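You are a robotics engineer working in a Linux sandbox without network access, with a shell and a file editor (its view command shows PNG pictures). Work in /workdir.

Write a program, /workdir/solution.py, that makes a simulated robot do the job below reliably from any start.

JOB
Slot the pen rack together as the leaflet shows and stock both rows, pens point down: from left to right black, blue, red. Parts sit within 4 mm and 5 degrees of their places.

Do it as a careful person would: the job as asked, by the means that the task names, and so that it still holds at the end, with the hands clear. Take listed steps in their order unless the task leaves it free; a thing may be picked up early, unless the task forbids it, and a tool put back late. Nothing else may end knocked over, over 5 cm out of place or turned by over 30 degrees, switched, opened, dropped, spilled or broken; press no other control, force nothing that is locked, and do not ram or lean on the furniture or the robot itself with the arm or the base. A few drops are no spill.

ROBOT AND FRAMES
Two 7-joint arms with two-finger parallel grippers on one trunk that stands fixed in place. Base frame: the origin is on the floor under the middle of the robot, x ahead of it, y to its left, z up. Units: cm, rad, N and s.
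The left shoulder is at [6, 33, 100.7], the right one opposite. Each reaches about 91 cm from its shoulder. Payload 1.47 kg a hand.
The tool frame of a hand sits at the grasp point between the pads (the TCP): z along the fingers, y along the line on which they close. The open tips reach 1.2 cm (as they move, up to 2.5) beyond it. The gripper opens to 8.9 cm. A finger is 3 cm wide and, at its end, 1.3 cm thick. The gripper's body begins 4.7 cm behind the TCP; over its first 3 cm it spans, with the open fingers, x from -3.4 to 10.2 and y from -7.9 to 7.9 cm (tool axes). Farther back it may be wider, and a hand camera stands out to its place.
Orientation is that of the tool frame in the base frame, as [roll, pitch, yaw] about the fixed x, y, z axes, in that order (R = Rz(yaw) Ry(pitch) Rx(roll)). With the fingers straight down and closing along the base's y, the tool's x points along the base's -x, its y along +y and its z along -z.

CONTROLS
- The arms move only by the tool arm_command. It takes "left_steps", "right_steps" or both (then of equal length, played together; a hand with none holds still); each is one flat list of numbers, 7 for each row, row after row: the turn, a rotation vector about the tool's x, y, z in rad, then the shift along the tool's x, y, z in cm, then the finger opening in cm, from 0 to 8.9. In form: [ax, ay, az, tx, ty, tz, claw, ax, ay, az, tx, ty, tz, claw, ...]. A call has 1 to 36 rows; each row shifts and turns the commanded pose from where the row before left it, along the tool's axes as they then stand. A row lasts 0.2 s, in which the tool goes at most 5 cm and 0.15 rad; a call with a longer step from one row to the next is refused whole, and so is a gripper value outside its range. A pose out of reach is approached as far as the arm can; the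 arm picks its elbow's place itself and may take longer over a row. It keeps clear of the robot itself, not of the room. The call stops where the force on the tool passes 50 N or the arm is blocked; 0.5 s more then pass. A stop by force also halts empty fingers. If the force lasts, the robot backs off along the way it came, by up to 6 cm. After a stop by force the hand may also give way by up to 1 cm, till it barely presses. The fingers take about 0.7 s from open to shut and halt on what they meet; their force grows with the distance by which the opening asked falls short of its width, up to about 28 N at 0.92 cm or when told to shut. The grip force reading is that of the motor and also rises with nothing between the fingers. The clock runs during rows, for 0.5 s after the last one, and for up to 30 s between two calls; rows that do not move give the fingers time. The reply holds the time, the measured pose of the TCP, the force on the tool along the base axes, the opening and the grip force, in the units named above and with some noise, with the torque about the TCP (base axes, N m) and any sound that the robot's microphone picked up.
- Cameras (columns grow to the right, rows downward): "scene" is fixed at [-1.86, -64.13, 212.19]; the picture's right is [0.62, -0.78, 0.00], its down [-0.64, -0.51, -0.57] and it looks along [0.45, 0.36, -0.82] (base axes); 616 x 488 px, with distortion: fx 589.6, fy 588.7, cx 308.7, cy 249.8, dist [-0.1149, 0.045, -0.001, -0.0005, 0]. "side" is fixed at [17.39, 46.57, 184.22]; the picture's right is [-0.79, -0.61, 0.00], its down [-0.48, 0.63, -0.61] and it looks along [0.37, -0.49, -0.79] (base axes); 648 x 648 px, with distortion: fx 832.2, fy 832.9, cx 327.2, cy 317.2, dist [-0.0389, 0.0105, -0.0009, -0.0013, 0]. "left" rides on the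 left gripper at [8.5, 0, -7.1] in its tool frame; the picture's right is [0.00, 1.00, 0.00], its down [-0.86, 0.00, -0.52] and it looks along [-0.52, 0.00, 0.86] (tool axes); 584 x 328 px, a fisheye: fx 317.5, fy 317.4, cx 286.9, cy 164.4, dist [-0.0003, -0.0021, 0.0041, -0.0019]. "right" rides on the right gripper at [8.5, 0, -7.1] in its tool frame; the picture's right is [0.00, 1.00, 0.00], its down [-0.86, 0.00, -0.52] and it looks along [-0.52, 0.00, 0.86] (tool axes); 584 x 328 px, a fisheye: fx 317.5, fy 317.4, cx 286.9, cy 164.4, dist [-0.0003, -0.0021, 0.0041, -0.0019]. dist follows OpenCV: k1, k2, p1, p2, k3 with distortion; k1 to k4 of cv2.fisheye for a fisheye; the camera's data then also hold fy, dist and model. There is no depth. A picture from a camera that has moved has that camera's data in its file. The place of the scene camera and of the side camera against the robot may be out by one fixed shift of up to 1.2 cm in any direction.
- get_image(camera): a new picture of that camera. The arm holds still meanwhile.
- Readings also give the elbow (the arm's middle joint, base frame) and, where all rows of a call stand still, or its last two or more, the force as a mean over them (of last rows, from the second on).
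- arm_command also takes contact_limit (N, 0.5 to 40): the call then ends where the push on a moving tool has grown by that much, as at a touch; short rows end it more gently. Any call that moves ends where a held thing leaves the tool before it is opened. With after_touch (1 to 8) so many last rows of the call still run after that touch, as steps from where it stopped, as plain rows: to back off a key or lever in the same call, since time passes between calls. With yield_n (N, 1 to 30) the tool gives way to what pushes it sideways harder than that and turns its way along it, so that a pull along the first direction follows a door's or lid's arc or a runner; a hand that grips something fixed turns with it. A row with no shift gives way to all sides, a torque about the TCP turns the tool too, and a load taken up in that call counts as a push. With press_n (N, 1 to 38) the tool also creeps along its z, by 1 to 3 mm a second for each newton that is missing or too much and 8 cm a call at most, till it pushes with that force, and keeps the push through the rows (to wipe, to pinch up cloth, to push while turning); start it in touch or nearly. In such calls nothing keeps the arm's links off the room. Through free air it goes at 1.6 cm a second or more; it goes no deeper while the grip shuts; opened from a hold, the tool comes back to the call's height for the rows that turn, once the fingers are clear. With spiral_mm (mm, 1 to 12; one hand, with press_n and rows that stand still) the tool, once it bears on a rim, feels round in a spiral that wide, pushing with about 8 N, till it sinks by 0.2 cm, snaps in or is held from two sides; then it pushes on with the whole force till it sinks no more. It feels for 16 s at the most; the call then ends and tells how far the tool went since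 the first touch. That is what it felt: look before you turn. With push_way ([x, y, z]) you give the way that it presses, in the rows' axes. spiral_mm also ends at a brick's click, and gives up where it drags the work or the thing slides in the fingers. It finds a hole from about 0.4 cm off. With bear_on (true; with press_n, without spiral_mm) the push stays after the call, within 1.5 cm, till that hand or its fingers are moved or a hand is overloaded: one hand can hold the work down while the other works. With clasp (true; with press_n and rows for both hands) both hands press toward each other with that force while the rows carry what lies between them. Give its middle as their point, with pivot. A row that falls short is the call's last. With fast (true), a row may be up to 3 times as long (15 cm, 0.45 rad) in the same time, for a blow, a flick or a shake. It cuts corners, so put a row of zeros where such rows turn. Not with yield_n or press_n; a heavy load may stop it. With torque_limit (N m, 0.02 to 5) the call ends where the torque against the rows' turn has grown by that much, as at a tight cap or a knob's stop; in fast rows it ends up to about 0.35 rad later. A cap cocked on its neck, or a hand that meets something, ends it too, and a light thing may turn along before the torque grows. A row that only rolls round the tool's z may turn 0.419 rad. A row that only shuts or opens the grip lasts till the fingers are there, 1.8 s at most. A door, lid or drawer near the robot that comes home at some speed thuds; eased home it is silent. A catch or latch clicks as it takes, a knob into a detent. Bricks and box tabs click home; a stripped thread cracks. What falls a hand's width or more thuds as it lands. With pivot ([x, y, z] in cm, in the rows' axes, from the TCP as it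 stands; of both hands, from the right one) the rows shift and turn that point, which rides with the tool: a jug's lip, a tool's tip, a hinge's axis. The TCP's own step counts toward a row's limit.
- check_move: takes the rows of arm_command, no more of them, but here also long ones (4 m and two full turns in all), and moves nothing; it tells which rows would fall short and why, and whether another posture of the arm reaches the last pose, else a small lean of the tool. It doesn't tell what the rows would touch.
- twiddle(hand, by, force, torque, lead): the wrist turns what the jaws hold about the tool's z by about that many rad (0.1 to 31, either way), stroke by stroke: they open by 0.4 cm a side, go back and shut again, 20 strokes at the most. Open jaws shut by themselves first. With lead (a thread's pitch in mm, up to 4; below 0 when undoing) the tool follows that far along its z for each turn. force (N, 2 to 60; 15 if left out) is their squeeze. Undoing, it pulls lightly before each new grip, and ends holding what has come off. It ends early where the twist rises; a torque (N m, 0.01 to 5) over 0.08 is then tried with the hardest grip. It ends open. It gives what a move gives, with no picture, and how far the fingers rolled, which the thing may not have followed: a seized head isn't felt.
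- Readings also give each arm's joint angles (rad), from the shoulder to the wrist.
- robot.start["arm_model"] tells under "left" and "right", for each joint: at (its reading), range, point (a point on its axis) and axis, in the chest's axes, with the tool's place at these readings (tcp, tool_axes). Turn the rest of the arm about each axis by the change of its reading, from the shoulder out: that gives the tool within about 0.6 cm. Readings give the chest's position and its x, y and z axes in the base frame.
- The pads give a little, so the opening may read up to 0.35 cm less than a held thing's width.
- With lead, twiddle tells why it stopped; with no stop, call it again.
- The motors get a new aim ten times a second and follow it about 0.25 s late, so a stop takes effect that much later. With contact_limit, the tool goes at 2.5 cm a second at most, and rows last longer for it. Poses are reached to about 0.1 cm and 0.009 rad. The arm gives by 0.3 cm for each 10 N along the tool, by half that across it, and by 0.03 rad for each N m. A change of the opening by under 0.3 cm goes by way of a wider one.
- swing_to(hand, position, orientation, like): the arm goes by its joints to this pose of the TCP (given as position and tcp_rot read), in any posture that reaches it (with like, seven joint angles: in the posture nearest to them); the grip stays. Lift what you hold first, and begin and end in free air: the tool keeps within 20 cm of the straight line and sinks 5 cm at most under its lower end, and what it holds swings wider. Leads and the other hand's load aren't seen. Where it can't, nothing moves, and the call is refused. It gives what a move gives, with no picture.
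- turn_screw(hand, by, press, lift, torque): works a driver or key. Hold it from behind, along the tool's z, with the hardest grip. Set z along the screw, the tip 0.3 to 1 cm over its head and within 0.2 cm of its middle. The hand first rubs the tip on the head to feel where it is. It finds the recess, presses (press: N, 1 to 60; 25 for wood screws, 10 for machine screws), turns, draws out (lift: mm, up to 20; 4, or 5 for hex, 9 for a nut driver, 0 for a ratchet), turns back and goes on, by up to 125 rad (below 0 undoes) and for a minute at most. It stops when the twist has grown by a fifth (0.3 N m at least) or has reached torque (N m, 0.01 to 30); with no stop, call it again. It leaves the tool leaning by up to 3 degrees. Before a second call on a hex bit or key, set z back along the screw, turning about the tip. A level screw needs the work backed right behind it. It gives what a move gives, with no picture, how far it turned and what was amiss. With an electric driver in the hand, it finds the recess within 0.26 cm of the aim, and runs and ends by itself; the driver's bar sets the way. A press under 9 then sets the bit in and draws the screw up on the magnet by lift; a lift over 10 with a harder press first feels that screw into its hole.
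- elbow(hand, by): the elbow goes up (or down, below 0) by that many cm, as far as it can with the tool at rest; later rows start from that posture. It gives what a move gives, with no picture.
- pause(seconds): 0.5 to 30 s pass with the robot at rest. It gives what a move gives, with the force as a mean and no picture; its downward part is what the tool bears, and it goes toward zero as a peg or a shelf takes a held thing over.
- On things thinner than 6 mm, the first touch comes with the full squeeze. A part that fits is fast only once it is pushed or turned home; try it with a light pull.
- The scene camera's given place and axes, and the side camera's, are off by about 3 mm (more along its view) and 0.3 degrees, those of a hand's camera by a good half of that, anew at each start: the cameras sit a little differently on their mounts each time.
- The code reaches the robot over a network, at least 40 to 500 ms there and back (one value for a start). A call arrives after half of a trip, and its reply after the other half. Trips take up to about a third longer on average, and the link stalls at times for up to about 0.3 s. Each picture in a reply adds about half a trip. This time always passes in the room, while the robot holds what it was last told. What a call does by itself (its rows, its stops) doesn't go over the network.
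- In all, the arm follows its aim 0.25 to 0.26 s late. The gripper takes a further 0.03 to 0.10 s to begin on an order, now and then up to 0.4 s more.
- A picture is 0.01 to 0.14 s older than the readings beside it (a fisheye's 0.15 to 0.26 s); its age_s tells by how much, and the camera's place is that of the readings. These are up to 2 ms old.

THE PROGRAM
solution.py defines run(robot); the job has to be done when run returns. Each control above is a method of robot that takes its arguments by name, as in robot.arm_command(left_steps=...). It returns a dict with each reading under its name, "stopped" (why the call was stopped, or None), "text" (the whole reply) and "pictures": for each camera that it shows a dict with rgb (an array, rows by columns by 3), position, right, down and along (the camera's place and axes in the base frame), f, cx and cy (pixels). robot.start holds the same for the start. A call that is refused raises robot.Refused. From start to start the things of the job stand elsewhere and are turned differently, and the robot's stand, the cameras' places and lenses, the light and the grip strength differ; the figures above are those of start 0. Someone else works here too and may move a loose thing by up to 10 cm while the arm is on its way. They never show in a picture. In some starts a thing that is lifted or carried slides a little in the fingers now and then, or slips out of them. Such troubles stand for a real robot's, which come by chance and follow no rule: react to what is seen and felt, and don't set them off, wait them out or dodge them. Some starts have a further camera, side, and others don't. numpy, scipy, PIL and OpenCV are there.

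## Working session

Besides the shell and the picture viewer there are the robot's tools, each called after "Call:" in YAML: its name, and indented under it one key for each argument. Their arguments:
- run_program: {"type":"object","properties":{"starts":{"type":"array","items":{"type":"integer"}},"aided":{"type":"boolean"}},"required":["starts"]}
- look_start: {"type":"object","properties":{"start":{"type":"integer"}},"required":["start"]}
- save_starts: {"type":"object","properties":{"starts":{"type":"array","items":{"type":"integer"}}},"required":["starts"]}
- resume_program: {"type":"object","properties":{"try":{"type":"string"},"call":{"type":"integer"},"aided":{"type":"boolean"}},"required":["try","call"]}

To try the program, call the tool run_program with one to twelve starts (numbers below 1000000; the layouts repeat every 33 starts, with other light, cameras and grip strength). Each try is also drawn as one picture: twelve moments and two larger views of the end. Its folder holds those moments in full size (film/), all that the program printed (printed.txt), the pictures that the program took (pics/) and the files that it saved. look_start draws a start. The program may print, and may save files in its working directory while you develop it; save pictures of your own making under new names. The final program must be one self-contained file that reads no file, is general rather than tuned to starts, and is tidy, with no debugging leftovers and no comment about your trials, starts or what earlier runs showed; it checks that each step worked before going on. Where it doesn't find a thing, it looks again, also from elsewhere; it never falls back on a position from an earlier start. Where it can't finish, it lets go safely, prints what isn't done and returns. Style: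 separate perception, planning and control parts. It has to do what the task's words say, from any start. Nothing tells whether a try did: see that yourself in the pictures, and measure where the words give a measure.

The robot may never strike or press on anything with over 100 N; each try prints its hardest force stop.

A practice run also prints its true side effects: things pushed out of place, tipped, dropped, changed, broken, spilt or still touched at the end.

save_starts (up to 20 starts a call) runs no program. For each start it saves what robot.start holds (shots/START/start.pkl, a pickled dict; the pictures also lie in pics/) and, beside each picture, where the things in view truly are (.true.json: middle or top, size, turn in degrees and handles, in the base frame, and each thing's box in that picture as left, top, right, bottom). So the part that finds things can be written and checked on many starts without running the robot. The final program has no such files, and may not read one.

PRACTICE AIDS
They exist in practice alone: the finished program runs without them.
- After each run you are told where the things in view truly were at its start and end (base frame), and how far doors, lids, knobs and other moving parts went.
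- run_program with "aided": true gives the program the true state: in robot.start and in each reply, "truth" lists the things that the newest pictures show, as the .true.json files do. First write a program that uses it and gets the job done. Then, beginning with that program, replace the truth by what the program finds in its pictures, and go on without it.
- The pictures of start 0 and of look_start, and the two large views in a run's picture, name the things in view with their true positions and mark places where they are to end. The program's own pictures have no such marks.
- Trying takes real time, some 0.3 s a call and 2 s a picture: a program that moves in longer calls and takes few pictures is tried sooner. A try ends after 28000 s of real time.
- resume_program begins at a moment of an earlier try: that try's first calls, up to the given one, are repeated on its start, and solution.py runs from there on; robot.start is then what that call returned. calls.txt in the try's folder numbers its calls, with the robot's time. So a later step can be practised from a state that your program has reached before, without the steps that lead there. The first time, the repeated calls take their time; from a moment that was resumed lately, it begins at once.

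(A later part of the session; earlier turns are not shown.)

```bash
cd /workdir; cat src/00_head.py src/10_geometry.py src/20_shapes.py
```

```text
"""Assemble the slot-together pen rack and stock it with pens.

Lengths are in cm, forces in N and angles in degrees unless a name says otherwise.
Poses are 4 x 4 matrices in the robot's base frame.
"""

import contextlib
import functools
import itertools
import math

import cv2
import numpy as np
from scipy.ndimage import distance_transform_edt, gaussian_filter, maximum_filter
from scipy.sparse.csgraph import dijkstra
from scipy.spatial.transform import Rotation


class Trouble(Exception):
    """A step did not work; the message says what was seen or felt."""


class Blocked(Trouble):
    """An arm has no way to where it should go; nothing has moved."""


# ======================================================================
# Geometry
# ======================================================================

X, Y, Z = np.eye(3)
RANDOM = np.random.default_rng(0)


def unit(v):
    v = np.asarray(v, float)
    return v / np.maximum(np.linalg.norm(v, axis=-1, keepdims=True), 1e-12)


def turn(vector):
    """Rotation matrix of a rotation vector."""
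    angle = math.sqrt(vector[0] ** 2 + vector[1] ** 2 + vector[2] ** 2)
    if angle < 1e-12:
        return np.eye(3)
    x, y, z = vector[0] / angle, vector[1] / angle, vector[2] / angle
    k = np.array([[0, -z, y], [z, 0, -x], [-y, x, 0]])
    return np.eye(3) + math.sin(angle) * k + (1 - math.cos(angle)) * k @ k


def turn_vector(rotation):
    """Rotation vector of a rotation matrix."""
    skew = np.array([rotation[2, 1] - rotation[1, 2], rotation[0, 2] - rotation[2, 0],
                     rotation[1, 0] - rotation[0, 1]]) / 2
    sine, cosine = math.sqrt(skew @ skew), (np.trace(rotation) - 1) / 2
    if cosine < -0.99:
        return Rotation.from_matrix(rotation).as_rotvec()
    return skew if sine < 1e-9 else skew * math.atan2(sine, cosine) / sine


def pose(rotation=None, position=(0, 0, 0)):
    result = np.eye(4)
    if rotation is not None:
        result[:3, :3] = rotation
    result[:3, 3] = position
    return result


def shift(x=0.0, y=0.0, z=0.0):
    return pose(None, (x, y, z))


def spin(axis, degrees):
    return pose(turn(np.asarray(axis, float) * math.radians(degrees)))


def inverse(frame):
    return pose(frame[:3, :3].T, -frame[:3, :3].T @ frame[:3, 3])


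def squared(frame):
    """The frame with its rounding errors taken out."""
    left, _, right = np.linalg.svd(frame[:3, :3])
    return pose(left @ right, frame[:3, 3])


def moved(frame, offset):
    """The frame shifted along the base axes."""
    return pose(frame[:3, :3], frame[:3, 3] + offset)


def apply(frame, points):
    return np.asarray(points, float) @ frame[:3, :3].T + frame[:3, 3]


def as_frame(twist):
    """Small motion [shift, rotation vector] as a frame."""
    return pose(turn(twist[3:]), twist[:3])


def as_twist(frame):
    return np.concatenate([frame[:3, 3], turn_vector(frame[:3, :3])])


def line(a, b, step, degrees):
    """Poses along the straight way from a to b, both included, at most a step and an angle apart."""
    twist = as_twist(inverse(a) @ b)
    count = max(1, math.ceil(max(np.linalg.norm(twist[:3]) / step, math.degrees(np.linalg.norm(twist[3:])) / degrees)))
    shares = np.linspace(0, 1, count + 1)[:, None]
    rotations = Rotation.from_rotvec(shares * twist[3:]).as_matrix()
    return a @ frames_from(rotations[..., 0], rotations[..., 2], shares * twist[:3])


def gap_between(a, b):
    """Distance in cm and angle in degrees between two poses."""
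    twist = as_twist(inverse(a) @ b)
    return np.array([np.linalg.norm(twist[:3]), math.degrees(np.linalg.norm(twist[3:]))])


def angles_between(first, second):
    """Angles in degrees between each of a stack of poses and each of another."""
    return np.degrees(np.arccos(np.clip((np.einsum("aij,bij->ab", first[:, :3, :3], second[:, :3, :3]) - 1) / 2, -1, 1)))


def heading(vector):
    return math.degrees(math.atan2(vector[1], vector[0]))


def slant(vector):
    """Angle in degrees between a direction and straight up."""
    return math.degrees(math.acos(np.clip(unit(vector)[2], -1, 1)))


def wrap(degrees):
    return (degrees + 180) % 360 - 180


def hand_pose(position, azimuth, tilt=0.0, roll=0.0):
    """Tool pose with the fingers down and the camera side toward the azimuth.

    Tilt swings the fingers toward the camera side, roll swings them along the closing line.
    """
    return shift(*position) @ spin(Z, azimuth) @ spin(X, 180) @ spin(Y, tilt) @ spin(X, roll)


class Boxes:
    """A set of oriented boxes, for hiding edges and for clearance checks."""

    def __init__(self, frames=(), halves=()):
        self.frames = np.reshape(np.array(frames, float), (-1, 4, 4))
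        self.halves = np.reshape(np.array(halves, float), (-1, 3))

    @classmethod
    def spanning(cls, *spans):
        """Axis-aligned boxes, each given as (x0, x1, y0, y1, z0, z1)."""
        spans = np.reshape(np.array(spans, float), (-1, 3, 2))
        return cls([shift(*middle) for middle in spans.mean(2)], abs(spans[..., 1] - spans[..., 0]) / 2)

    @classmethod
    def joined(cls, sets):
        sets = [cls()] + list(sets)
        return cls(np.concatenate([s.frames for s in sets]), np.concatenate([s.halves for s in sets]))

    def placed(self, frame):
        return Boxes(frame @ self.frames, self.halves)

    @property
    def middle(self):
        return np.average(self.frames[:, :3, 3], 0, self.halves.prod(1))

    @property
    def lowest(self):
        return (self.frames[:, 2, 3] - (abs(self.frames[:, 2, :3]) * self.halves).sum(1)).min()

    def local(self, points):
        """Points in each box's axes: boxes by points by 3."""
        return (points[None] - self.frames[:, None, :3, 3]) @ self.frames[:, :3, :3]

    def holds(self, points):
        """Which points lie in a box."""
        return (abs(self.local(points)) <= self.halves[:, None]).all(2).any(0)

    def hides(self, points, eye, slack=0.04):
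        """Which points have a box between them and the eye."""
        if not len(self.frames) or not len(points):
            return np.zeros(len(points), bool)
        start, end = self.local(points), self.local(eye[None])
        halves = self.halves[:, None] - slack
        outside = (abs(end) > halves).any(2)
        way = end - start
        way[abs(way) < 1e-9] = 1e-9
        low, high = (-halves - start) / way, (halves - start) / way
        enter, leave = np.minimum(low, high).max(2), np.maximum(low, high).min(2)
        return ((enter < leave) & (leave > 0) & (enter < 1) & outside).any(0)

    def distances(self, eye, rays):
        """How far each ray from the eye goes before it meets a box; boxes around the eye do not count."""
        result = np.full(rays.shape[:-1], np.inf)
        for frame, half, start in zip(self.frames, self.halves, self.local(eye[None])[:, 0]):
            near = rays @ (frame[:3, 3] - eye) > math.sqrt(start @ start - half @ half) if start @ start > half @ half else result > 0
            way = rays[near] @ frame[:3, :3] + 1e-12
            enter, leave = ((-half * np.sign(way) - start) / way).max(1), ((half * np.sign(way) - start) / way).min(1)
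            result[near] = np.minimum(result[near], np.where((enter < leave) & (enter > 0), enter, np.inf))
        return result

    def grown(self, margin):
        return Boxes(self.frames, self.halves + margin)

    def swept(self, way):
        """The boxes widened to cover a shift."""
        frames = self.frames.copy()
        frames[:, :3, 3] += way / 2
        return Boxes(frames, self.halves + abs(way @ self.frames[:, :3, :3]) / 2)

    def gaps(self, frames, halves, cap=3.5):
        """For boxes given as frames (..., 4, 4) and halves (..., 3): the room to this set, up to cap."""
        shape = frames.shape[:-2]
        frames, halves = frames.reshape(-1, 4, 4), np.broadcast_to(halves, shape + (3,)).reshape(-1, 3)
        result, back = np.full(len(frames), cap), self.frames[:, :3, :3].transpose(0, 2, 1)
        reach = np.linalg.norm(halves, axis=1) + cap
        for first in range(0, len(frames), 400):
            centres = back @ frames[first:first + 400, :3, 3].T - back @ self.frames[:, :3, 3:]
            excess = np.maximum(abs(centres) - self.halves[..., None], 0)
            mine, near = np.nonzero((excess * excess).sum(1) < reach[first:first + 400] ** 2)
            rotations = np.ascontiguousarray((back[mine] @ frames[first + near, :3, :3]).transpose(1, 2, 0))
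            np.minimum.at(result, first + near, separation(rotations, centres[mine, :, near].T, self.halves[mine].T, halves[first + near].T))
        return result.reshape(shape)


def separation(r, t, a, b):
    """Widest gap along a separating axis between pairs of boxes; below 0 they overlap.

    The second box is turned by r and shifted by t against the first, a and b are their halves, and the last axis counts the pairs.
    """
    size, t, a, b = abs(r), np.ascontiguousarray(t)[:, None], np.ascontiguousarray(a)[:, None], np.ascontiguousarray(b)[None]
    faces_a = abs(t) - a - (size * b).sum(1, keepdims=True)
    faces_b = abs((r * t).sum(0, keepdims=True)) - b - (size * a).sum(0, keepdims=True)
    i, j = [1, 2, 0], [2, 0, 1]
    edges = (abs(t[j] * r[i] - t[i] * r[j]) - a[i] * size[j] - a[j] * size[i]
             - b[:, i] * size[:, j] - b[:, j] * size[:, i] - 1e-4) / np.sqrt(1.0001 - r * r)
    return np.maximum(np.maximum(faces_a.max((0, 1)), faces_b.max((0, 1))), edges.max((0, 1)))


def frames_from(x_axes, z_axes, positions):
    """A stack of poses from stacks of axes and positions."""
    frames = np.zeros((len(positions), 4, 4))
    frames[:, :3] = np.stack([x_axes, np.cross(z_axes, x_axes), z_axes, positions], -1)
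    frames[:, 3, 3] = 1
    return frames


def dot(a, b):
    return (a * b).sum(-1, keepdims=True)


# ======================================================================
# The things: their shapes, and where they belong in the rack
# ======================================================================

class Shape:
    """A rigid thing in its own axes: boxes that fill it and samples along its edges.

    Each sample has the direction of its edge, the normals of the broad and of the narrow face
    that meet there, and the way across the narrow face to the edge on its other side.
    """

    def __init__(self, colour, *spans, spacing=0.45):
        self.colour, self.boxes, self.spacing = colour, Boxes.spanning(*spans), spacing
        self.middle = self.boxes.middle if spans else np.zeros(3)
        self.points, self.along, self.broad, self.narrow, self.across = (np.zeros((0, 3)) for _ in range(5))

    def add_edge(self, a, b, broad, narrow, depth):
        a, b = np.array(a, float), np.array(b, float)
        length = np.linalg.norm(b - a)
        if length < 0.3:
            return
        end = min(0.25, length / 2)
        count = int((length - 2 * end) / self.spacing) + 1
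        spots = np.linspace(end, length - end, count) if count > 1 else np.array([length / 2])
        direction = (b - a) / length
        self.points = np.vstack([self.points, a + spots[:, None] * direction])
        for name, value in (("along", direction), ("broad", broad), ("narrow", narrow),
                            ("across", -depth * np.asarray(broad))):
            setattr(self, name, np.vstack([getattr(self, name), np.tile(value, (count, 1))]))

    def add_rim(self, corners, normal, depth, hole=False):
        """A closed outline on a broad face; its walls reach depth behind that face."""
        corners = np.array(corners, float)
        following = np.roll(corners, -1, 0)
        sense = np.sign(np.cross(corners, following).sum(0) @ normal) * (-1 if hole else 1)
        for a, b in zip(corners, following):
            self.add_edge(a, b, normal, sense * np.cross(unit(b - a), normal), depth)

    def add_block(self, x0, x1, y0, y1, z0, z1):
        """Top rim and upright edges of a block."""
        corners = [(x0, y0, z1), (x1, y0, z1), (x1, y1, z1), (x0, y1, z1)]
        self.add_rim(corners, Z, z1 - z0)
        for x, y, _ in corners:
            self.add_edge((x, y, z0), (x, y, z1), X * np.sign(2 * x - x0 - x1), Y * np.sign(2 * y - y0 - y1), x1 - x0)

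    def add_sheet(self, corners, normal, holes=()):
        """Both rims of a flat part and of its holes, and its sharp corners; these are given in its middle plane."""
        corners = np.array(corners, float)
        for side in (normal, -normal):
            self.add_rim(corners + side * SHEET / 2, side, SHEET)
            for hole in holes:
                self.add_rim(np.array(hole) + side * SHEET / 2, side, SHEET, hole=True)
        legs = np.roll(corners, -1, 0) - corners
        axis = normal * np.sign(np.cross(corners, legs).sum(0) @ normal)
        for corner, before, after in zip(corners, np.roll(legs, 1, 0), legs):
            if np.cross(unit(before), unit(after)) @ axis > 0.9:
                self.add_edge(corner - normal * SHEET / 2, corner + normal * SHEET / 2, np.cross(unit(before), axis),
                              np.cross(unit(after), axis), np.linalg.norm(after))

    def edges(self, eye):
        """Edge samples turned to the eye: points, directions, ways inward, whether they are contours,
        and the way across the narrow face where that face shows."""
        ray = eye - self.points
        broad, narrow = dot(self.broad, ray)[:, 0] > 0, dot(self.narrow, ray)[:, 0] > 0
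        shown = broad | narrow
        return [values[shown] for values in (self.points, self.along, -self.broad - self.narrow, broad != narrow,
                                             self.across * narrow[:, None])]


class RoundShape:
    """A turned thing along its z axis, given as (height, radius) pairs, with heights where its colour changes."""

    colour = "any"

    def __init__(self, profile, bands, *spans):
        heights, radii = np.array(profile, float).T
        self.boxes = Boxes.spanning(*spans)
        self.middle = self.boxes.middle
        self.heights = np.arange(heights[0] + 0.3, heights[-1] - 0.2, 0.3)
        self.radii = np.interp(self.heights, heights, radii)
        self.arcs = np.array([(*band, angle) for band in bands for angle in (-0.35, 0, 0.35)]
                             + [(*profile[-1], angle) for angle in np.linspace(1.7, 2 * math.pi - 1.7, 7)])

    def edges(self, eye):
        near = unit([eye[0], eye[1], 0])
        side = np.cross(Z, near)
        flanks = [self.heights[:, None] * Z + sign * self.radii[:, None] * side for sign in (1, -1)]
        height, radius, angle = self.arcs.T[..., None]
        points = np.vstack(flanks + [height * Z + radius * (np.cos(angle) * near + np.sin(angle) * side)])
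        along = np.vstack([np.tile(Z, (2 * len(self.heights), 1)), np.cos(angle) * side - np.sin(angle) * near])
        return points, along, points * [-1, -1, 0], np.ones(len(points), bool), np.zeros_like(points)


def centred(x, y, length, width, z):
    return [(x + sx * length / 2, y + sy * width / 2, z) for sx, sy in ((-1, -1), (1, -1), (1, 1), (-1, 1))]


SHEET = 0.5                                  # thickness of all flat parts
SLAB_TOP, STEP_TOP, GROOVE_FLOOR = 2.0, 5.4, 0.6
GROOVE_Y, GROOVE_LENGTH = 6.61, 13.02
SIDE_LENGTH, SIDE_HEIGHT = 12.9, 12.4
ROW_X = (-3.95, 1.65)                        # front row, back row
SHOULDER_Z = (5.38, 8.8)                     # where the plates rest on a side panel
TAB_LENGTH, TAB_HEIGHT = 1.6, 1.0
COLUMN_Y = (3.6, 0.0, -3.6)                  # left to right, seen from the front
HOLE, POCKET_DEPTH = 1.46, 1.0
RISER_X, FORK_X, FORK_FLOOR, NOTCH_DEPTH = 3.93, 5.04, 10.24, 2.0
PLATE_WIDTH, PLATE_LENGTH = 3.8, 16.6
HEADER_LENGTH, HEADER_HEIGHT = 17.6, 12.5
PEN_LENGTH = 14.2
COLOURS = ("black", "blue", "red")


def base_shape():
    slab, step = (-7.55, 7.55, -8.5, 8.5, 0, SLAB_TOP), (-0.54, 3.83, -5.8, 5.8, SLAB_TOP, STEP_TOP)
    shape = Shape("white", slab, step)
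    shape.add_block(*slab)
    shape.add_block(*step)
    for y in (GROOVE_Y, -GROOVE_Y):
        shape.add_rim(centred(0, y, GROOVE_LENGTH, 0.62, SLAB_TOP), Z, SLAB_TOP - GROOVE_FLOOR, hole=True)
    for (x, z), y in itertools.product(zip(ROW_X, (SLAB_TOP, STEP_TOP)), COLUMN_Y):
        shape.add_rim(centred(x, y, HOLE, HOLE, z), Z, POCKET_DEPTH, hole=True)
    return shape


def side_shape():
    """Origin in the middle of the bottom edge, x toward the fork."""
    end, half, (low, high), top = SIDE_LENGTH / 2, SHEET / 2, SHOULDER_Z, SIDE_HEIGHT
    riser, near, far = RISER_X, FORK_X - 0.3, FORK_X + 0.3
    tabs = [(x - TAB_LENGTH / 2, x + TAB_LENGTH / 2, z, z + TAB_HEIGHT) for x, z in zip(ROW_X, SHOULDER_Z)]
    pieces = [(-end, end, 0, low), (-0.85, end, low, high), (riser, end, high, FORK_FLOOR),
              (riser, near, FORK_FLOOR, top), (far, end, FORK_FLOOR, top)] + tabs
    shape = Shape("white", *[(x0, x1, -half, half, z0, z1) for x0, x1, z0, z1 in pieces], spacing=0.35)

    def over(x0, x1, z0, z1):
        return [(x0, z0), (x0, z1 - 0.2), (x0 + 0.2, z1), (x1 - 0.2, z1), (x1, z1 - 0.2), (x1, z0)]

    fork = [(near - 0.13, top), (near, top - 0.13), (near, FORK_FLOOR), (far, FORK_FLOOR), (far, top - 0.13), (far + 0.13, top)]
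    outline = ([(-end, 0), (-end, low)] + over(*tabs[0]) + [(-1.66, low), (-0.83, high)] + over(*tabs[1])
               + [(riser, high), (riser, top)] + fork + [(end, top), (end, 0)])
    shape.add_sheet([(x, 0, z) for x, z in outline], Y)
    return shape


def plate_shape():
    """Origin in the very middle, y along its length."""
    x, y, z = PLATE_WIDTH / 2, PLATE_LENGTH / 2, SHEET / 2
    shape = Shape("white", (-x, x, -y, y, -z, z), spacing=0.35)
    holes = [centred(0, at, HOLE, HOLE, 0) for at in COLUMN_Y] + [centred(0, at, 1.72, 0.62, 0) for at in (GROOVE_Y, -GROOVE_Y)]
    shape.add_sheet(centred(0, 0, PLATE_WIDTH, PLATE_LENGTH, 0), Z, holes)
    return shape


def header_shape():
    """Origin in the middle of the bottom edge, x toward its back."""
    end, top, half = HEADER_LENGTH / 2, HEADER_HEIGHT, SHEET / 2
    shape = Shape("white", (-half, half, -end, end, 0, top))
    inner, outer = GROOVE_Y - 0.32, GROOVE_Y + 0.32
    left = [(inner, 0), (inner, NOTCH_DEPTH), (outer, NOTCH_DEPTH), (outer, 0), (end, 0),
            (end, top - 0.7), (end - 0.25, top - 0.25), (end - 0.7, top)]
    shape.add_sheet([(0, y, z) for y, z in left + [(-y, z) for y, z in reversed(left)]], X)
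    return shape


def block_shape(depth, width, height):
    span = (-depth / 2, depth / 2, -width / 2, width / 2, 0, height)
    shape = Shape("wood", span)
    shape.add_block(*span)
    return shape


BASE, SIDE, PLATE, HEADER = base_shape(), side_shape(), plate_shape(), header_shape()
HOLDER, PEN_BLOCK = block_shape(12.5, 20.0, 2.0), block_shape(9.0, 12.5, 5.0)
PEN = RoundShape([(0, 0.1), (1.55, 0.45), (2.0, 0.5), (12.9, 0.51), (13.05, 0.3), (PEN_LENGTH, 0.3)],
                 [(1.55, 0.45), (5.05, 0.5), (7.82, 0.5), (13.05, 0.3)],
                 (-0.55, 0.55, -0.55, 0.55, 0, 13.05), (-0.3, 0.3, -0.3, 0.3, 13.05, PEN_LENGTH))
LEAFLET = Shape("white")                     # origin in the middle of its front foot, x toward its back
LEAFLET.boxes = Boxes([spin(Y, 25) @ shift(1, 0, 15)], [(1.5, 21.5, 15.5)])
SPINS = {SIDE: [0], HEADER: [0], PLATE: [0, 180], PEN: range(0, 360, 15)}      # turns about z that leave a part the same


def aligned(shape, frame, target):
    """Of the poses that leave a part as it is, the one nearest to the target."""
    return min((frame @ spin(Z, angle) for angle in SPINS[shape]), key=lambda option: gap_between(option, target)[1])


def misfit(shape, frame, target):
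    """A part's pose in the axes of the target, as a shift in cm and a turn in degrees."""
    error = as_twist(inverse(target) @ aligned(shape, frame, target))
    return error[:3], np.degrees(error[3:]) * [1, 1, shape is not PEN]


def sits(shape, frame, target, lean=5):
    """Whether a part is all the way down at a place in a stand; a pen has play in its hole."""
    offset, angles = misfit(shape, frame, target)
    return (abs(offset) < ((0.9, 0.9, 0.6) if shape is PEN else (0.4, 0.6, 0.35))).all() and max(abs(angles)) < (12 if shape is PEN else lean)


class Seat:
    """A part's place in the axes of the base, whose x runs from its front to its back.

    Ends are the points of the part that must find their openings, and guides the seats of the parts that have
    these openings (None for the base). Over its place, the part reaches them at the height entry,
    and is clear of the rack at the height clear.
    """

    def __init__(self, name, shape, frame, ends, guides, entry, clear=None, colour=None):
        self.name, self.shape, self.frame, self.ends, self.guides = name, shape, frame, np.array(ends, float), guides
        self.entry, self.clear, self.colour = entry, clear or entry, colour
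        self.hover, self.kind = self.clear + 1.2, (shape, colour)


def rack_steps():
    """The seats, step by step as in the leaflet."""
    corners, slots = np.outer((1, -1), SIDE_LENGTH / 2 * X), np.outer((1, -1), GROOVE_Y * Y)
    sides = [Seat(f"{name} side panel", SIDE, shift(0, y, GROOVE_FLOOR), corners, [None, None], SLAB_TOP - GROOVE_FLOOR)
             for name, y in (("left", GROOVE_Y), ("right", -GROOVE_Y))]
    plates = [Seat(f"{name} hole plate", PLATE, shift(x, 0, GROOVE_FLOOR + z + SHEET / 2), slots - SHEET / 2 * Z, sides, TAB_HEIGHT)
              for name, x, z in zip(("front", "back"), ROW_X, SHOULDER_Z)]
    header = Seat("header", HEADER, shift(FORK_X, 0, GROOVE_FLOOR + FORK_FLOOR - NOTCH_DEPTH), slots, sides,
                  NOTCH_DEPTH, NOTCH_DEPTH + SIDE_HEIGHT - FORK_FLOOR)
    pens = [Seat(f"{colour} pen of the {name} row", PEN, shift(x, y, floor), [(0, 0, 0)], [plate],
                 plate.frame[2, 3] + SHEET / 2 - floor, colour=colour)
            for name, x, floor, plate in (("back", ROW_X[1], STEP_TOP - POCKET_DEPTH, plates[1]),
                                          ("front", ROW_X[0], SLAB_TOP - POCKET_DEPTH, plates[0]))
            for colour, y in zip(COLOURS, COLUMN_Y)]
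    return [sides, plates, [header], pens[:3], pens[3:]]


STEPS = rack_steps()
SEATS = [seat for step in STEPS for seat in step]

# Places in the axes of the panel holder and of the pen block.
HOLDER_SLOTS = [shift(x, 0, 0.6) for x in (-4.5, 0.0, 4.5)]
SLOT_TURNS = {SIDE: (90, -90), HEADER: (0, 180)}
BLOCK_HOLES = [shift(x, y, 0.6) for x in (-2.4, 2.4) for y in (4.2, 0.0, -4.2)]
HOLDER_ROOM = Boxes.spanning(*[(x - 0.4, x + 0.4 + lean, -end, end, 2, 13)
                               for x, end, lean in ((-4.5, 6.6, 0), (0, 6.6, 0), (4.5, 8.9, 0.7))])
BLOCK_ROOM = Boxes.joined(PEN.boxes.placed(hole) for hole in BLOCK_HOLES)
REST_HEIGHT = 1.2
```

```bash
cd /workdir; cat src/30_vision.py
```

```text
# ======================================================================
# Perception: pictures and model fitting
# ======================================================================

LABELS = {"table": 0, "white": 1, "wood": 2}
PIXEL_NOISE = 0.5                            # of one edge sample, allowing for errors that neighbours share
FAINTEST = 6.0                               # the weakest change of colour across a pixel that counts as an edge
SHAPE_NOISE = 0.02                           # how far a real edge may lie from that of its shape
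MOUNT_SPREAD = np.array([0.2, 0.2, 0.3, 0.003, 0.003, 0.003])


def camera_pose(picture):
    return squared(pose(np.column_stack([picture["right"], picture["down"], picture["along"]]), picture["position"]))


class Camera:
    """A lens, and how the camera has been found to sit against its given pose."""

    def __init__(self, picture):
        self.focal = np.array([picture["f"], picture.get("fy", picture["f"])])
        self.centre = np.array([picture["cx"], picture["cy"]])
        self.size = np.array(np.shape(picture["rgb"])[1::-1])
        self.fisheye = picture.get("model") == "fisheye"
        self.dist = np.concatenate([np.ravel(picture.get("dist", [])), np.zeros(5)])
        self.error, self.gains = np.eye(4), None

    def develop(self, rgb):
        """A picture smoothed, and scaled so that the brightest things in the camera's first one are white."""
        image = cv2.GaussianBlur(np.asarray(rgb, np.float32), (0, 0), 0.6)
        if self.gains is None:
            darkest = image.min(2)
            self.gains = 200 / image[darkest >= np.percentile(darkest, 98)].mean(0)
        return image * self.gains

    def project(self, local):
        x, y, z, k = local[..., 0], local[..., 1], local[..., 2], self.dist
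        if self.fisheye:
            radius = np.hypot(x, y) + 1e-12
            angle = np.minimum(np.arctan2(radius, z), 1.4)
            a2 = angle * angle
            scale = angle * (1 + a2 * (k[0] + a2 * (k[1] + a2 * (k[2] + a2 * k[3])))) / radius
            u, v = x * scale, y * scale
        else:
            x, y = x / np.maximum(z, 1e-3), y / np.maximum(z, 1e-3)
            r2 = np.minimum(x * x + y * y, 1.0)
            scale = 1 + r2 * (k[0] + r2 * (k[1] + r2 * k[4]))
            u = x * scale + 2 * k[2] * x * y + k[3] * (r2 + 2 * x * x)
            v = y * scale + k[2] * (r2 + 2 * y * y) + 2 * k[3] * x * y
        return np.stack([u, v], -1) * self.focal + self.centre

    def rays(self):
        """The direction in which each pixel looks."""
        pixels = np.stack(np.meshgrid(*map(np.arange, self.size)), -1)
        spread = (pixels - self.centre) / self.focal
        for _ in range(3):
            angle = np.linalg.norm(spread, axis=2, keepdims=True)
            rays = np.dstack([spread * np.sinc(angle / math.pi), np.cos(angle)])
            spread += (pixels - self.project(rays)) / self.focal
        return rays


class View:
    """A camera at one place, with the robot's parts that block its sight, and the picture if one was taken."""

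    def __init__(self, camera, given, blocked, rgb=None):
        self.camera, self.given, self.blocked = camera, given, blocked
        self.image = None if rgb is None else camera.develop(rgb)

    @property
    def pose(self):
        return self.given @ self.camera.error

    def project(self, points):
        frame = self.pose
        return self.camera.project((points - frame[:3, 3]) @ frame[:3, :3])

    def sees(self, points, others):
        """Which points lie in the picture with nothing before them."""
        pixels = self.project(points)
        result = ((pixels >= 4) & (pixels <= self.camera.size - 5)).all(-1)
        result[result] = ~Boxes.joined([others, self.blocked]).hides(points[result], self.pose[:3, 3])
        return result

    def colours(self, pixels):
        """Colours at pixel positions given in an array of shape (n, m, 2)."""
        return cv2.remap(self.image, pixels.astype(np.float32), None, cv2.INTER_LINEAR, borderMode=cv2.BORDER_REPLICATE)


def label(colours):
    """How much each colour looks like the green table, a white part or wood, from 0 to 1."""
    red, green, blue = np.moveaxis(np.log(colours + 4), -1, 0)
    greenish = np.clip((green - (red + blue) / 2 - 0.05) / 0.08, 0, 1)
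    warm, cold = np.clip((red - blue - 0.25) / 0.2, 0, 1), np.clip((blue - red - 0.3) / 0.2, 0, 1)
    bright = np.clip((colours[..., 1] - 45) / 30, 0, 1)
    brown = np.clip((red - green - 0.04) / 0.08, 0, 1) * (red - blue > 0.12)
    wood = np.maximum(warm, brown) * (red - green < 0.75) * np.clip((colours[..., 0] - 25) / 20, 0, 1)
    return np.stack([greenish * (1 - warm) * (1 - cold), (1 - greenish) * (1 - warm) * (1 - cold) * bright, wood], -1)


def tinted(colours, name):
    """Which colours pass for white or for one of the pens' colours."""
    if name == "white":
        return label(colours)[..., LABELS["white"]]
    red, green, blue = np.moveaxis(colours + 8, -1, 0)
    reddish, bluish = red > 1.75 * green, blue > 1.3 * np.maximum(red, green)
    return {"red": reddish, "blue": bluish & ~reddish, "black": (colours.max(-1) < 57) & ~reddish & ~bluish}[name]


class Outline:
    """The edge samples of a thing that one view can measure, and where the picture really has them.

    Samples that only just peep out from behind something else are left out.
    """

    def __init__(self, view, shape, frame, others, stride=1):
        self.view, self.colour, others = view, shape.colour, others.grown(0.12)
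        eye = apply(inverse(frame), view.pose[:3, 3])
        points, along, inward, contour, across = (values[::stride] for values in shape.edges(eye))
        hiding = Boxes.joined([others, shape.boxes.placed(frame)]) if isinstance(shape, Shape) else others
        seen = view.sees(apply(frame, points), hiding)
        points, along, inward, contour, across = (values[seen] for values in (points, along, inward, contour, across))
        pixels, ahead, within, beside = view.project(apply(frame, points + np.stack([0 * along, 0.1 * along, 0.1 * inward, across])))
        tangent = unit(ahead - pixels)
        normal = tangent[:, ::-1] * [1, -1]
        normal *= np.where(dot(within - pixels, normal) > 0, -1, 1)      # out of the thing
        width = abs(dot(beside - pixels, normal))[:, 0]
        blurred = (width > 0.6) & (width < 4)           # two edges too close to tell apart
        keep = (contour | ~blurred) & (np.linalg.norm(ahead - pixels, axis=1) > 0.25)
        self.points, self.pixels, self.tangent, self.normal = points[keep], pixels[keep], tangent[keep], normal[keep]
        zoom = view.camera.focal[0] / np.linalg.norm(eye - points, axis=1)
        self.weight = (np.where(blurred, 0.15, np.where(contour, 1.0, 0.6)) / (PIXEL_NOISE ** 2 + (SHAPE_NOISE * zoom) ** 2))[keep]
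        self.leeway = np.maximum(np.where(blurred, 1.6, 0.9), 2.5 * SHAPE_NOISE * zoom)[keep]
        self.contour, self.found = contour[keep], np.ones(len(self.points), bool)

    def plausible(self, profile):
        """Along each sample's line of colours: where an edge would have the thing on its inner side."""
        if self.colour == "wood":
            redness = np.log((profile[..., 0] + 4) / (profile[..., 1] + 4))
            inner, outer = redness[:, :-10], redness[:, 10:]
            return np.where(self.contour[:, None], (inner - outer > 0.08) & (inner > -0.08), np.minimum(inner, outer) > 0.05)
        table, white, wood = np.moveaxis(label(profile), -1, 0)
        own, foreign = (white, table + wood + (profile.max(2) < 30)) if self.colour == "white" else (1 - table, 0 * table)
        return ((own[:, 10:] - own[:, :-10]) * self.contour[:, None] < 0.4) & (foreign[:, :-10] < 0.9)

    def search(self, reach):
        """Move each sample to the best edge of its direction within reach pixels."""
        if not len(self.points):
            return self
        steps = np.arange(-reach - 1.5, reach + 1.51, 0.25)
        line = self.pixels[:, None] + steps[:, None] * self.normal[:, None]
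        before, middle, after = (self.view.colours(line + k * self.tangent[:, None]) for k in (-1, 0, 1))
        profile = (before + middle + after) / 3
        strength = np.linalg.norm(profile[:, 6:-2] - profile[:, 2:-6], axis=2)
        crosswise = np.linalg.norm(after - before, axis=2)[:, 5:-5] / 2
        inner, steps = strength[:, 1:-1], steps[4:-4]
        peak = (inner >= strength[:, 2:]) & (inner > strength[:, :-2]) & (inner > np.maximum(FAINTEST, 1.8 * crosswise))
        merit = np.where(peak & self.plausible(profile), np.sqrt(inner) * np.exp(-1.1 * (steps[1:-1] / reach) ** 2), 0)
        rough = steps[merit.argmax(1) + 1]
        mass = np.exp(-0.5 * (steps - rough[:, None]) ** 2) * strength ** 2
        fine = (mass * steps).sum(1) / np.maximum(mass.sum(1), 1e-9)
        self.pixels = self.pixels + (rough + np.clip(1.5 * (fine - rough), -0.4, 0.4))[:, None] * self.normal
        self.found = merit.max(1) > 0
        return self

    def linearise(self, frame):
        """World points, their misses in pixels across the edge, and how these change as the points shift."""
        world = apply(frame, self.points)
        pixels = self.view.project(world + np.vstack([np.zeros(3), 0.01 * np.eye(3)])[:, None])
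        return world, dot(pixels[0] - self.pixels, self.normal)[:, 0], dot(pixels[1:] - pixels[0], self.normal)[..., 0].T / 0.01


class Group:
    """Shapes that move as one, each with its pose in the axes of the group."""

    def __init__(self, members):
        self.members = members
        self.boxes = Boxes.joined(shape.boxes.placed(offset) for shape, offset in members)


def outlines_of(view, shape, frame, others):
    """The outline of a shape, or the outlines of a group's members in the axes of the group."""
    if not isinstance(shape, Group):
        return [Outline(view, shape, frame, others)]
    filled, outlines = [member.boxes.placed(frame @ offset) for member, offset in shape.members], []
    for index, (member, offset) in enumerate(shape.members):
        outlines.append(Outline(view, member, frame @ offset, Boxes.joined([others] + filled[:index] + filled[index + 1:])))
        outlines[-1].points = apply(offset, outlines[-1].points)
    return outlines


def twist_slopes(world, slopes, axes):
    """Slopes against a small motion of the points in the given axes."""
    local = slopes @ axes[:3, :3]
    return np.hstack([local, np.cross(apply(inverse(axes), world), local)])


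def add_misses(information, pull, outline, misses, rows, scale):
    """Add an outline to the normal equations; samples that miss by more than the scale count less."""
    weights = outline.weight * outline.found / (1 + (misses / scale) ** 2)
    return information + rows.T @ (rows * weights[:, None]), pull + rows.T @ (weights * misses)


class Fit:
    """The pose at which the edges of a shape, or of a group, best meet those in the pictures.

    The pose may leave the guess by about the spread: shifts in cm and turns in rad, in the given axes.
    """

    def __init__(self, shape, guess, views, spread, others=Boxes(), axes=None, reaches=(6, 3, 2), start=None):
        axes, state = guess if axes is None else axes, np.zeros(6) if start is None else start
        self.frame = axes @ as_frame(state) @ inverse(axes) @ guess
        for reach in reaches:
            self.outlines = [outline.search(reach) for view in views for outline in outlines_of(view, shape, self.frame, others)]
            for scale in (reach / 2, reach / 4, max(0.4, reach / 6)):
                equations, self.misses = (np.diag(spread ** -2.0), state / spread ** 2), []
                for outline in self.outlines:
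                    world, misses, slopes = outline.linearise(self.frame)
                    equations = add_misses(*equations, outline, misses, twist_slopes(world, slopes, axes @ as_frame(state)), scale)
                    self.misses.append(misses)
                state = state - np.linalg.solve(*equations)
                self.frame = squared(axes @ as_frame(state) @ inverse(axes) @ guess)
        self.hits = sum((outline.found & (abs(misses) < outline.leeway)).sum() for outline, misses in zip(self.outlines, self.misses))
        self.count = sum(len(outline.points) for outline in self.outlines)
        self.support, self.evidence = self.hits / (self.count + 5.0), self.hits - 0.45 * self.count


def fit_mounts(shapes, guesses, views, spread, others):
    """Correct how the cameras sit on their mounts, along with the poses of some shapes that others may hide; returns these poses."""
    cameras, frames = list({view.camera: 0 for view in views}), guesses
    prior = np.concatenate([spread] * len(shapes) + [MOUNT_SPREAD] * len(cameras)) ** -2.0
    state = np.array([np.zeros(6)] * len(shapes) + [as_twist(camera.error) for camera in cameras])
    for reach in (6, 3, 2):
        outlines = [[Outline(view, *entry).search(reach) for view in views] for entry in zip(shapes, frames, others)]
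        for scale in (reach / 2, reach / 4, max(0.4, reach / 6)):
            equations = np.diag(prior), prior * state.ravel()
            for index, frame in enumerate(frames):
                for outline in outlines[index]:
                    world, misses, slopes = outline.linearise(frame)
                    rows = np.zeros((len(world), *state.shape))
                    rows[:, index] = twist_slopes(world, slopes, frame)
                    rows[:, len(shapes) + cameras.index(outline.view.camera)] = -twist_slopes(world, slopes, outline.view.pose)
                    equations = add_misses(*equations, outline, misses, rows.reshape(-1, state.size), scale)
            state = state - np.linalg.solve(*equations).reshape(state.shape)
            frames = [guess @ as_frame(twist) for guess, twist in zip(guesses, state)]
            for camera, twist in zip(cameras, state[len(shapes):]):
                camera.error = as_frame(twist)
    return frames


def best_of(fits):
    return max(fits, key=lambda fit: fit.evidence, default=None)


def search_fit(shape, guess, views, spread, others, axes=None, enough=0.8, first=None):
    """A fit from the guess or from a first offset to it; where that is poor, the best of those from around the guess."""
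    best = Fit(shape, guess, views, spread, others, axes, start=first)
    loose = spread * (spread > [0.22, 0.22, 0.22, 0.025, 0.025, 0.025])
    for start in (sign * step for step in np.diag(loose) if step.any() for sign in (1, -1)):
        if best.support < enough:
            best = best_of([best, Fit(shape, guess, views, spread, others, axes, reaches=(9, 5, 3, 2), start=start)])
    return best
```

```bash
cd /workdir; cat src/35_find.py src/36_strays.py
```

```text
# ======================================================================
# Perception: finding the things on the table
# ======================================================================

TABLE_Z = 74.0
WORK_AREA = ((42.0, 108.0), (-56.0, 64.0))
CELL = 0.5
SEEN = 0.45                                  # share of a thing's edges that must show for it to count as there
HARDLY_SEEN = 0.3                            # below this, even a part that is known to have gone home counts as absent
CLEARLY_SEEN = 0.7                           # the same for a lying plate, which half matches itself one hole further on

# How far a guess of a pose may be out: shifts in cm and turns in rad.
STANDING = np.array([1.0, 1.0, 0.03, 0.002, 0.002, 0.12])        # a thing on the table
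UNMOVED = np.array([0.15, 0.15, 0.03, 0.002, 0.002, 0.015])      # the same, if nobody has touched it
IN_HAND = {SIDE: np.array([0.4, 0.04, 0.4, 0.006, 0.1, 0.006]), HEADER: np.array([0.4, 0.04, 0.4, 0.006, 0.1, 0.006]),
           PLATE: np.array([0.2, 0.04, 0.2, 0.012, 0.1, 0.012]), PEN: np.array([0.12, 0.1, 0.4, 0.01, 0.025, 0.01])}   # pinch's axes
LOOSELY_HELD = np.array([0.5, 0.15, 0.5, 0.05, 0.2, 0.04])       # the same in a makeshift grasp
STORED = {SIDE: np.array([0.15, 0.15, 0.05, 0.05, 0.004, 0.015]), HEADER: np.array([0.15, 0.2, 0.05, 0.004, 0.05, 0.015]),
          PEN: np.array([0.2, 0.2, 0.1, 0.04, 0.04, 1e-4])}
SEATED = {SIDE: np.array([0.06, 0.07, 0.05, 0.05, 0.004, 0.008]), HEADER: np.array([0.1, 0.35, 0.06, 0.006, 0.03, 0.01]),
          PLATE: np.array([0.12, 0.35, 0.06, 0.006, 0.015, 0.012]), PEN: np.array([0.2, 0.2, 0.1, 0.05, 0.05, 1e-4])}
LINKED = np.array([1, 1, 1, 0.2, 1, 1])                          # the share of that left to a side panel under a plate
LEANING = {SIDE: np.eye(6)[3], HEADER: np.eye(6)[4]}             # the turn by which a panel leans in its slot
UNSEATED = np.array([0, 0, 0.25, 0.01, 0.01, 0])                 # more, where a part may not have gone home


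def plan_grid(height):
    xs, ys = (np.arange(low, high, CELL) for low, high in WORK_AREA)
    return np.stack(np.meshgrid(xs, ys, [height], indexing="ij"), -1)[:, :, 0]


def plan_maps(views, colour, height, others):
    """Two maps of the level plane at a height: how much it looks like the colour, and whether it does in all views."""
    grid = plan_grid(height)
    total, count, always = np.zeros(grid.shape[:2]), np.zeros(grid.shape[:2]), np.ones(grid.shape[:2])
    for view in views:
        seen = view.sees(grid.reshape(-1, 3), others).reshape(grid.shape[:2])
        labels = label(view.colours(view.project(grid)))
        total += seen * (labels[..., LABELS[colour]] - labels[..., LABELS["table"]] * (colour != "table"))
        count += seen
        always = np.where(seen, np.minimum(always, labels[..., LABELS[colour]]), always)
    return (total / np.maximum(count, 1)).astype(np.float32), np.where(count > 0, always, 0.2).astype(np.float32)


def spot(views, others, colour, depth, width, height, count, yaws=range(-90, 90, 4), open_back=False):
    """Likely places, best first, of a level rectangle of one colour with something else around it."""
    grid, (alike, always) = plan_grid(height), plan_maps(views, colour, height, others)
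    span = int((math.hypot(depth, width) / 2 + 2.5) / CELL)
    offsets = np.stack(np.meshgrid(*[np.arange(-span, span + 1) * CELL] * 2, [0], indexing="ij"), -1)[:, :, 0]
    scores = []
    for yaw in yaws:
        local = offsets @ spin(Z, yaw)[:3, :3]
        outside = np.maximum(abs(local[..., 0]) - depth / 2, abs(local[..., 1]) - width / 2)
        inside = np.clip(0.5 - outside / CELL, 0, 1).astype(np.float32)
        ring = ((outside > 0.3) & (outside < 1.8) & ~(open_back & (local[..., 0] > depth / 2))).astype(np.float32)
        scores.append(cv2.filter2D(alike, -1, inside / inside.sum()) - 1.5 * cv2.filter2D(always, -1, ring / ring.sum()))
    best, which, places = np.max(scores, 0), np.argmax(scores, 0), []
    while len(places) < count and best.max() > 0.15:
        at = np.unravel_index(best.argmax(), best.shape)
        places.append(shift(grid[at][0], grid[at][1], TABLE_Z) @ spin(Z, yaws[which[at]]))
        best[np.linalg.norm(grid - grid[at], axis=2) < 3.0] = -np.inf
    return places


def upright(frame, height=TABLE_Z):
    return shift(frame[0, 3], frame[1, 3], height) @ spin(Z, heading(frame[:3, 0]))


def find_stand(shape, sought, unknown, views, others):
    """The base, the panel holder or the pen block, sought alone or as a group; things not yet known may fill some room in it."""
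    depth, width, height = 2 * shape.boxes.halves[0]
    guesses = spot(views, others, shape.colour, depth, width, TABLE_Z + height, 2)
    guesses = [guess @ spin(Z, yaw) for guess in guesses for yaw in range(0, 360, 90 if shape is BASE else 360)]
    return best_of(Fit(sought, guess, views, STANDING, Boxes.joined([others, unknown.placed(guess)]), reaches=(8, 4, 2.5, 2))
                   for guess in guesses)


def find_plates(views, others):
    """Fits of a hole plate lying level on its rest or on the table, best first, each at another place."""
    fits = [Fit(PLATE, moved(guess, (height + SHEET / 2) * Z), views, STANDING, others, reaches=(7, 4, 2.5, 2))
            for height in (REST_HEIGHT, 0.0) for guess in spot(views, others, "white", PLATE_WIDTH, PLATE_LENGTH, TABLE_Z + height + SHEET, 6)]
    return distinct(fits, 3.0)


def find_leaflet(views, others):
    """Rough pose of the leaflet, from the pale strip where it meets the table."""
    places = spot(views, others, "white", 4.0, 42.0, TABLE_Z, 1, range(-46, 47, 2), open_back=True)
    return places[0] @ shift(-2.0, 0, 0) if places else None


def distinct(fits, distance):
    kept = []
    for fit in sorted(fits, key=lambda fit: -fit.support):
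        if all(gap_between(fit.frame, other.frame)[0] > distance for other in kept):
            kept.append(fit)
    return kept


def find_panels(holder, views, others):
    """For each slot of the holder: the shape, the place in the holder and the fit of the panel that suits it best."""
    found = [None] * len(HOLDER_SLOTS)
    for _ in range(2):
        for index, slot in enumerate(HOLDER_SLOTS):
            hiding = Boxes.joined([others] + [entry[0].boxes.placed(entry[2].frame) for at, entry in enumerate(found)
                                              if entry and at != index and entry[2].support > SEEN])
            options = [(shape, slot @ spin(Z, yaw)) for shape, yaw in ((SIDE, 90), (SIDE, -90), (HEADER, 0))]
            found[index] = max(((shape, place, Fit(shape, holder @ place, views, STORED[shape], hiding, start=lean * LEANING[shape]))
                                for shape, place in options for lean in (-0.05, 0.0, 0.05)), key=lambda entry: entry[2].evidence)
    return found


def fit_slid(fit, shape, guess, views, spread, others, pinch):
    """A poor fit of a held thing, or a clearly better one for the thing slid down or swivelled between the pads."""
    down, wider = -unit(pinch[2, :3] * [1, 0, 1]), spread * [3, 2, 3, 2, 2, 2]
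    starts = [np.concatenate([far * down, angle * Y]) for far in np.arange(0, 3.6, 0.7) for angle in (0, 0.14, -0.14, 0.3, -0.3)]
    best = best_of(Fit(shape, guess, views, wider, others, pinch, reaches=(9, 5, 3, 2), start=start) for start in starts)
    return best if best.evidence > fit.evidence + 5 + 0.08 * fit.count else fit


def print_faces_front(header, views, others):
    """Whether the blue band shows on the front of the header (1), on its back (-1) or is not seen (0)."""
    votes = 0.0
    for side in (-1, 1):
        band = apply(header, [(side * 0.3, y, z) for y in np.arange(-7.5, 7.6, 0.5) for z in (10.0, 10.6, 11.2)])
        for view in views:
            seen = view.sees(band, Boxes.joined([others, HEADER.boxes.placed(header)]))
            if seen.any():
                red, _, blue = view.colours(view.project(band[seen])[None])[0].T
                votes -= side * ((blue > 1.4 * red).sum() - 0.15 * seen.sum())
    return int(np.sign(votes)) if abs(votes) > 5 else 0


def pen_colour(pen, views, others):
    """Colour of the barrel of a pen at this pose, or None if no pen shows there."""
    barrel = apply(pen, np.arange(8.0, 12.1, 0.2)[:, None] * Z)
    votes = np.zeros(len(COLOURS) + 1)
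    for view in views:
        broadside = np.linalg.norm(np.cross(unit(view.pose[:3, 3] - barrel[-1]), pen[:3, 2]))
        seen = view.sees(barrel, others) & (broadside > 0.2)
        if seen.any():
            counts = [tinted(view.colours(view.project(barrel[seen])[None]), colour).sum() for colour in COLOURS]
            votes += broadside * np.array(counts + [(seen.sum() - sum(counts)) / 2])
    return (*COLOURS, None)[votes.argmax()] if votes.sum() >= 2 else None


# ======================================================================
# Perception: finding a part that has fallen, in whatever attitude
# ======================================================================

SEARCH_HEIGHT = 20.0
ASTRAY = np.array([0.3, 0.3, 0.3, 0.04, 0.04, 0.04])
SHOWS = {HEADER: ["white", "blue"], HOLDER: ["black"], PEN_BLOCK: ["black"]}      # the other things show only white


def table_map(views, others):
    """Which cells of the plan grid lie on the table top."""
    green = cv2.morphologyEx((plan_maps(views, "table", TABLE_Z, others)[1] > 0.5).astype(np.uint8), cv2.MORPH_OPEN, np.ones((5, 5)))
    return cv2.fillConvexPoly(0 * green, cv2.convexHull(cv2.findNonZero(green)), 1) > 0 if green.any() else green > 0


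def cells_of(points):
    return np.rint((points - [WORK_AREA[0][0], WORK_AREA[1][0], TABLE_Z + CELL / 2]) / CELL).astype(int)


def look_up(array, points):
    """Values of a plan map or of a volume at points; outside it, those of its border."""
    return np.take(array, np.ravel_multi_index(np.moveaxis(cells_of(points), -1, 0)[:array.ndim], array.shape, mode="clip"))


def widen(mask, pixels):
    return cv2.dilate(mask.astype(np.float32), cv2.getStructuringElement(cv2.MORPH_ELLIPSE, (2 * pixels + 1,) * 2))


def marks_of(shape, colour):
    """Points of a part by what shows there: a colour or an edge."""
    if shape is PEN:
        return {colour: np.outer(np.r_[1.9:4.9:0.4, 8.2:12.9:0.4], Z), "white": np.outer([0.9, 5.5, 6.0, 6.5, 7.0, 7.4, 13.6], Z)}
    inner = apply(shape.boxes.frames[0], RANDOM.uniform(-13, 13, (6000, 3)) * (shape.boxes.halves[0] > SHEET))
    inner = inner[shape.boxes.holds(inner) & (np.linalg.norm(inner[:, None] - shape.points, axis=2).min(1) > 0.5)]
    if shape is PLATE:
        inner = inner[(abs(inner[:, 0]) > HOLE / 2) | (abs(inner[:, 1:2] - COLUMN_Y).min(1) > HOLE / 2)]
    return {"white": inner[:50], "edge": RANDOM.permutation(shape.points)[:70]}


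def news_in(view, things, table, kinds):
    """How far off the known things are in each pixel, and for each kind of mark an image that is
    1 where it shows unexplained, near 0 where it may belong to something else and -1 where it does not show."""
    eye, rays = view.pose[:3, 3], view.camera.rays() @ view.pose[:3, :3].T
    depth = (TABLE_Z - eye[2]) / np.minimum(rays[..., 2], -1e-3)
    strange = ~look_up(table, eye + depth[..., None] * rays)
    explained = {kind: strange.copy() for kind in kinds}
    for thing in [None] + things:
        distance = (view.blocked if thing is None else thing.boxes.grown(0.1)).distances(eye, rays)
        for kind in kinds:
            own = thing is None or thing.shape is LEAFLET or kind in (thing.colour, *SHOWS.get(thing.shape, ["white"]))
            explained[kind][distance < depth] = own
        depth = np.minimum(depth, distance)
    images = {}
    for kind in kinds:
        if kind == "edge":
            edges = cv2.Canny(np.clip(view.image, 0, 255).astype(np.uint8), 25, 50) * (widen(tinted(view.image, "white"), 2) > 0.5)
            edges[widen(explained[kind], 3) > 0] = 0
            for thing in things:
                outline = Outline(view, thing.shape, thing.frame, Boxes.joined(other.boxes for other in things if other is not thing))
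                for pixel, along in zip(outline.pixels, 4 * outline.tangent):
                    cv2.line(edges, np.rint(pixel - along).astype(int), np.rint(pixel + along).astype(int), 0, 4)
            pixels_off = np.minimum(cv2.distanceTransform((edges == 0).astype(np.uint8), cv2.DIST_L2, 3), 20.0)
            images[kind] = np.exp(-0.5 * (pixels_off / 3.0) ** 2)
        else:
            images[kind] = widen(tinted(view.image, kind), 1) * (2 - 0.85 * widen(explained[kind], 2)) - 1
    return depth, images


def clue_volumes(views, things, table, kinds):
    """For each kind of mark and each cell over the table, how much the views speak for such a mark there."""
    grid = np.stack([plan_grid(TABLE_Z + height) for height in np.arange(CELL / 2, SEARCH_HEIGHT, CELL)], 2).astype(np.float32)
    totals, count = {kind: np.zeros(grid.shape[:3], np.float32) for kind in kinds}, 1.0
    for view in views:
        depth, images = news_in(view, things, table, kinds)
        pixels = np.rint(view.project(grid)).astype(int)
        index = np.ravel_multi_index((pixels[..., 1], pixels[..., 0]), depth.shape, mode="clip")
        seen = ((pixels >= 0) & (pixels < view.camera.size)).all(-1)
        seen &= np.linalg.norm(grid - view.pose[:3, 3], axis=-1) < np.take(depth, index) + 0.2
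        count = count + seen
        for kind in kinds:
            totals[kind] += seen * np.take(images[kind], index)
    return grid, {kind: np.pad((total / count)[1:-1, 1:-1, :-1], ((1, 1), (1, 1), (0, 1)), constant_values=-1)
                  for kind, total in totals.items()}


def likely_poses(marks, grid, volumes, count):
    """Poses at which a part's marks meet the clues: many random ones are shaken and thinned out in turn."""
    middle, weights = np.vstack(list(marks.values())).mean(0), sum(np.maximum(volume - 0.25, 0) ** 3 for volume in volumes.values())
    if not weights.any():
        return []
    soft = {kind: gaussian_filter(maximum_filter(volume, 2), 1.0) for kind, volume in volumes.items()}

    def scores(rotations, places, clues):
        points = {kind: (own - middle) @ rotations.as_matrix().transpose(0, 2, 1) + places[:, None] for kind, own in marks.items()}
        return sum(np.where(at[..., 2] > TABLE_Z - 0.3, look_up(clues[kind], at), -1).mean(1) for kind, at in points.items())

    size, anchors = 30000, np.vstack(list(marks.values()))
    rotations = Rotation.from_quat(RANDOM.normal(size=(size, 4)))
    places = (grid.reshape(-1, 3)[RANDOM.choice(weights.size, size, p=weights.ravel() / weights.sum(dtype=float))]
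              - rotations.apply(RANDOM.choice(anchors, size) - middle))
    for keep, stride, clues in ((4000, 1.5, soft), (1500, 1.0, soft), (600, 0.6, soft), (250, 0.4, volumes), (100, 0.2, volumes)):
        merit = scores(rotations, places, clues)
        best = np.argsort(-merit)[:keep]
        rotations, places, merit = rotations[best], places[best], merit[best]
        for _ in range(12 + 6000 // keep):
            steps = stride * RANDOM.normal(size=(keep, 6)) * (RANDOM.random((keep, 6)) < 0.5)
            turned, shifted = rotations * Rotation.from_rotvec(steps[:, 3:] / 6), places + rotations.apply(steps[:, :3])
            trial = scores(turned, shifted, clues)
            better = trial > merit
            rotations = Rotation.from_quat(np.where(better[:, None], turned.as_quat(), rotations.as_quat()))
            places[better], merit[better] = shifted[better], trial[better]
    poses = []
    for index in np.argsort(-merit):
        frame = pose(rotations[index].as_matrix(), places[index]) @ shift(*-middle)
        if all(np.linalg.norm(apply(frame, anchors) - apply(other, anchors), axis=1).max() > 1.2 for other in poses):
            poses.append(frame)
    return poses[:count]


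def pen_agreement(pen, colour, views, others):
    """How many more points along a pen show its colour where they should, and only there, than don't."""
    heights, total = np.r_[0.2:1.3:0.15, 2.0:4.8:0.6, 5.6:7.5:0.6, 8.3:11.4:0.6, 11.6:12.8:0.15], 0
    points, coloured = apply(pen, np.outer(heights, Z)), (heights > 7.8) | (abs(heights - 3.3) < 1.7)
    for view in views:
        seen = view.sees(points, others) & (np.linalg.norm(np.cross(unit(view.pose[:3, 3] - points), pen[:3, 2]), axis=1) > 0.4)
        total += np.where(tinted(view.colours(view.project(points)[None])[0], colour) == coloured, 1, -1)[seen].sum()
    return total


def find_stray(shape, colour, views, things, table, hints):
    """The best fit of a part anywhere over the table, among the things that are known; the hints are poses to try as well."""
    marks, others = marks_of(shape, colour), Boxes.joined(thing.boxes for thing in things)
    guesses = likely_poses(marks, *clue_volumes(views, things, table, list(marks)), 8)
    if shape is PEN:                         # it looks much the same when turned about its white band
        guesses = guesses[:4] + [guess @ shift(0, 0, 12.87) @ spin(X, 180) for guess in guesses[:4]]
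    if shape is PLATE:
        guesses += [fit.frame for fit in find_plates(views, others)[:2]]
    fits = [Fit(shape, guess, views, 2 * ASTRAY, others, guess @ shift(*shape.middle), reaches=(8, 4, 2.5, 2)) for guess in guesses + hints]
    if shape is not PEN:
        return best_of(fits)
    fits = [fit for fit in fits if pen_colour(fit.frame, views, others) == colour]
    return max(fits, key=lambda fit: fit.evidence + pen_agreement(fit.frame, colour, views, others), default=None)


def facing_up(part, views, others):
    """The pose of a found part, with the header's print in front, a plate's z axis up and a pen's x axis up."""
    frame = part.frame
    if part.shape is HEADER and print_faces_front(frame, views, others) < 0:
        return frame @ spin(Z, 180)
    if part.shape is PLATE and frame[2, 2] < 0:
        return frame @ spin(Y, 180)
    return frame @ spin(Z, heading(frame[2, :2])) if part.shape is PEN else frame
```

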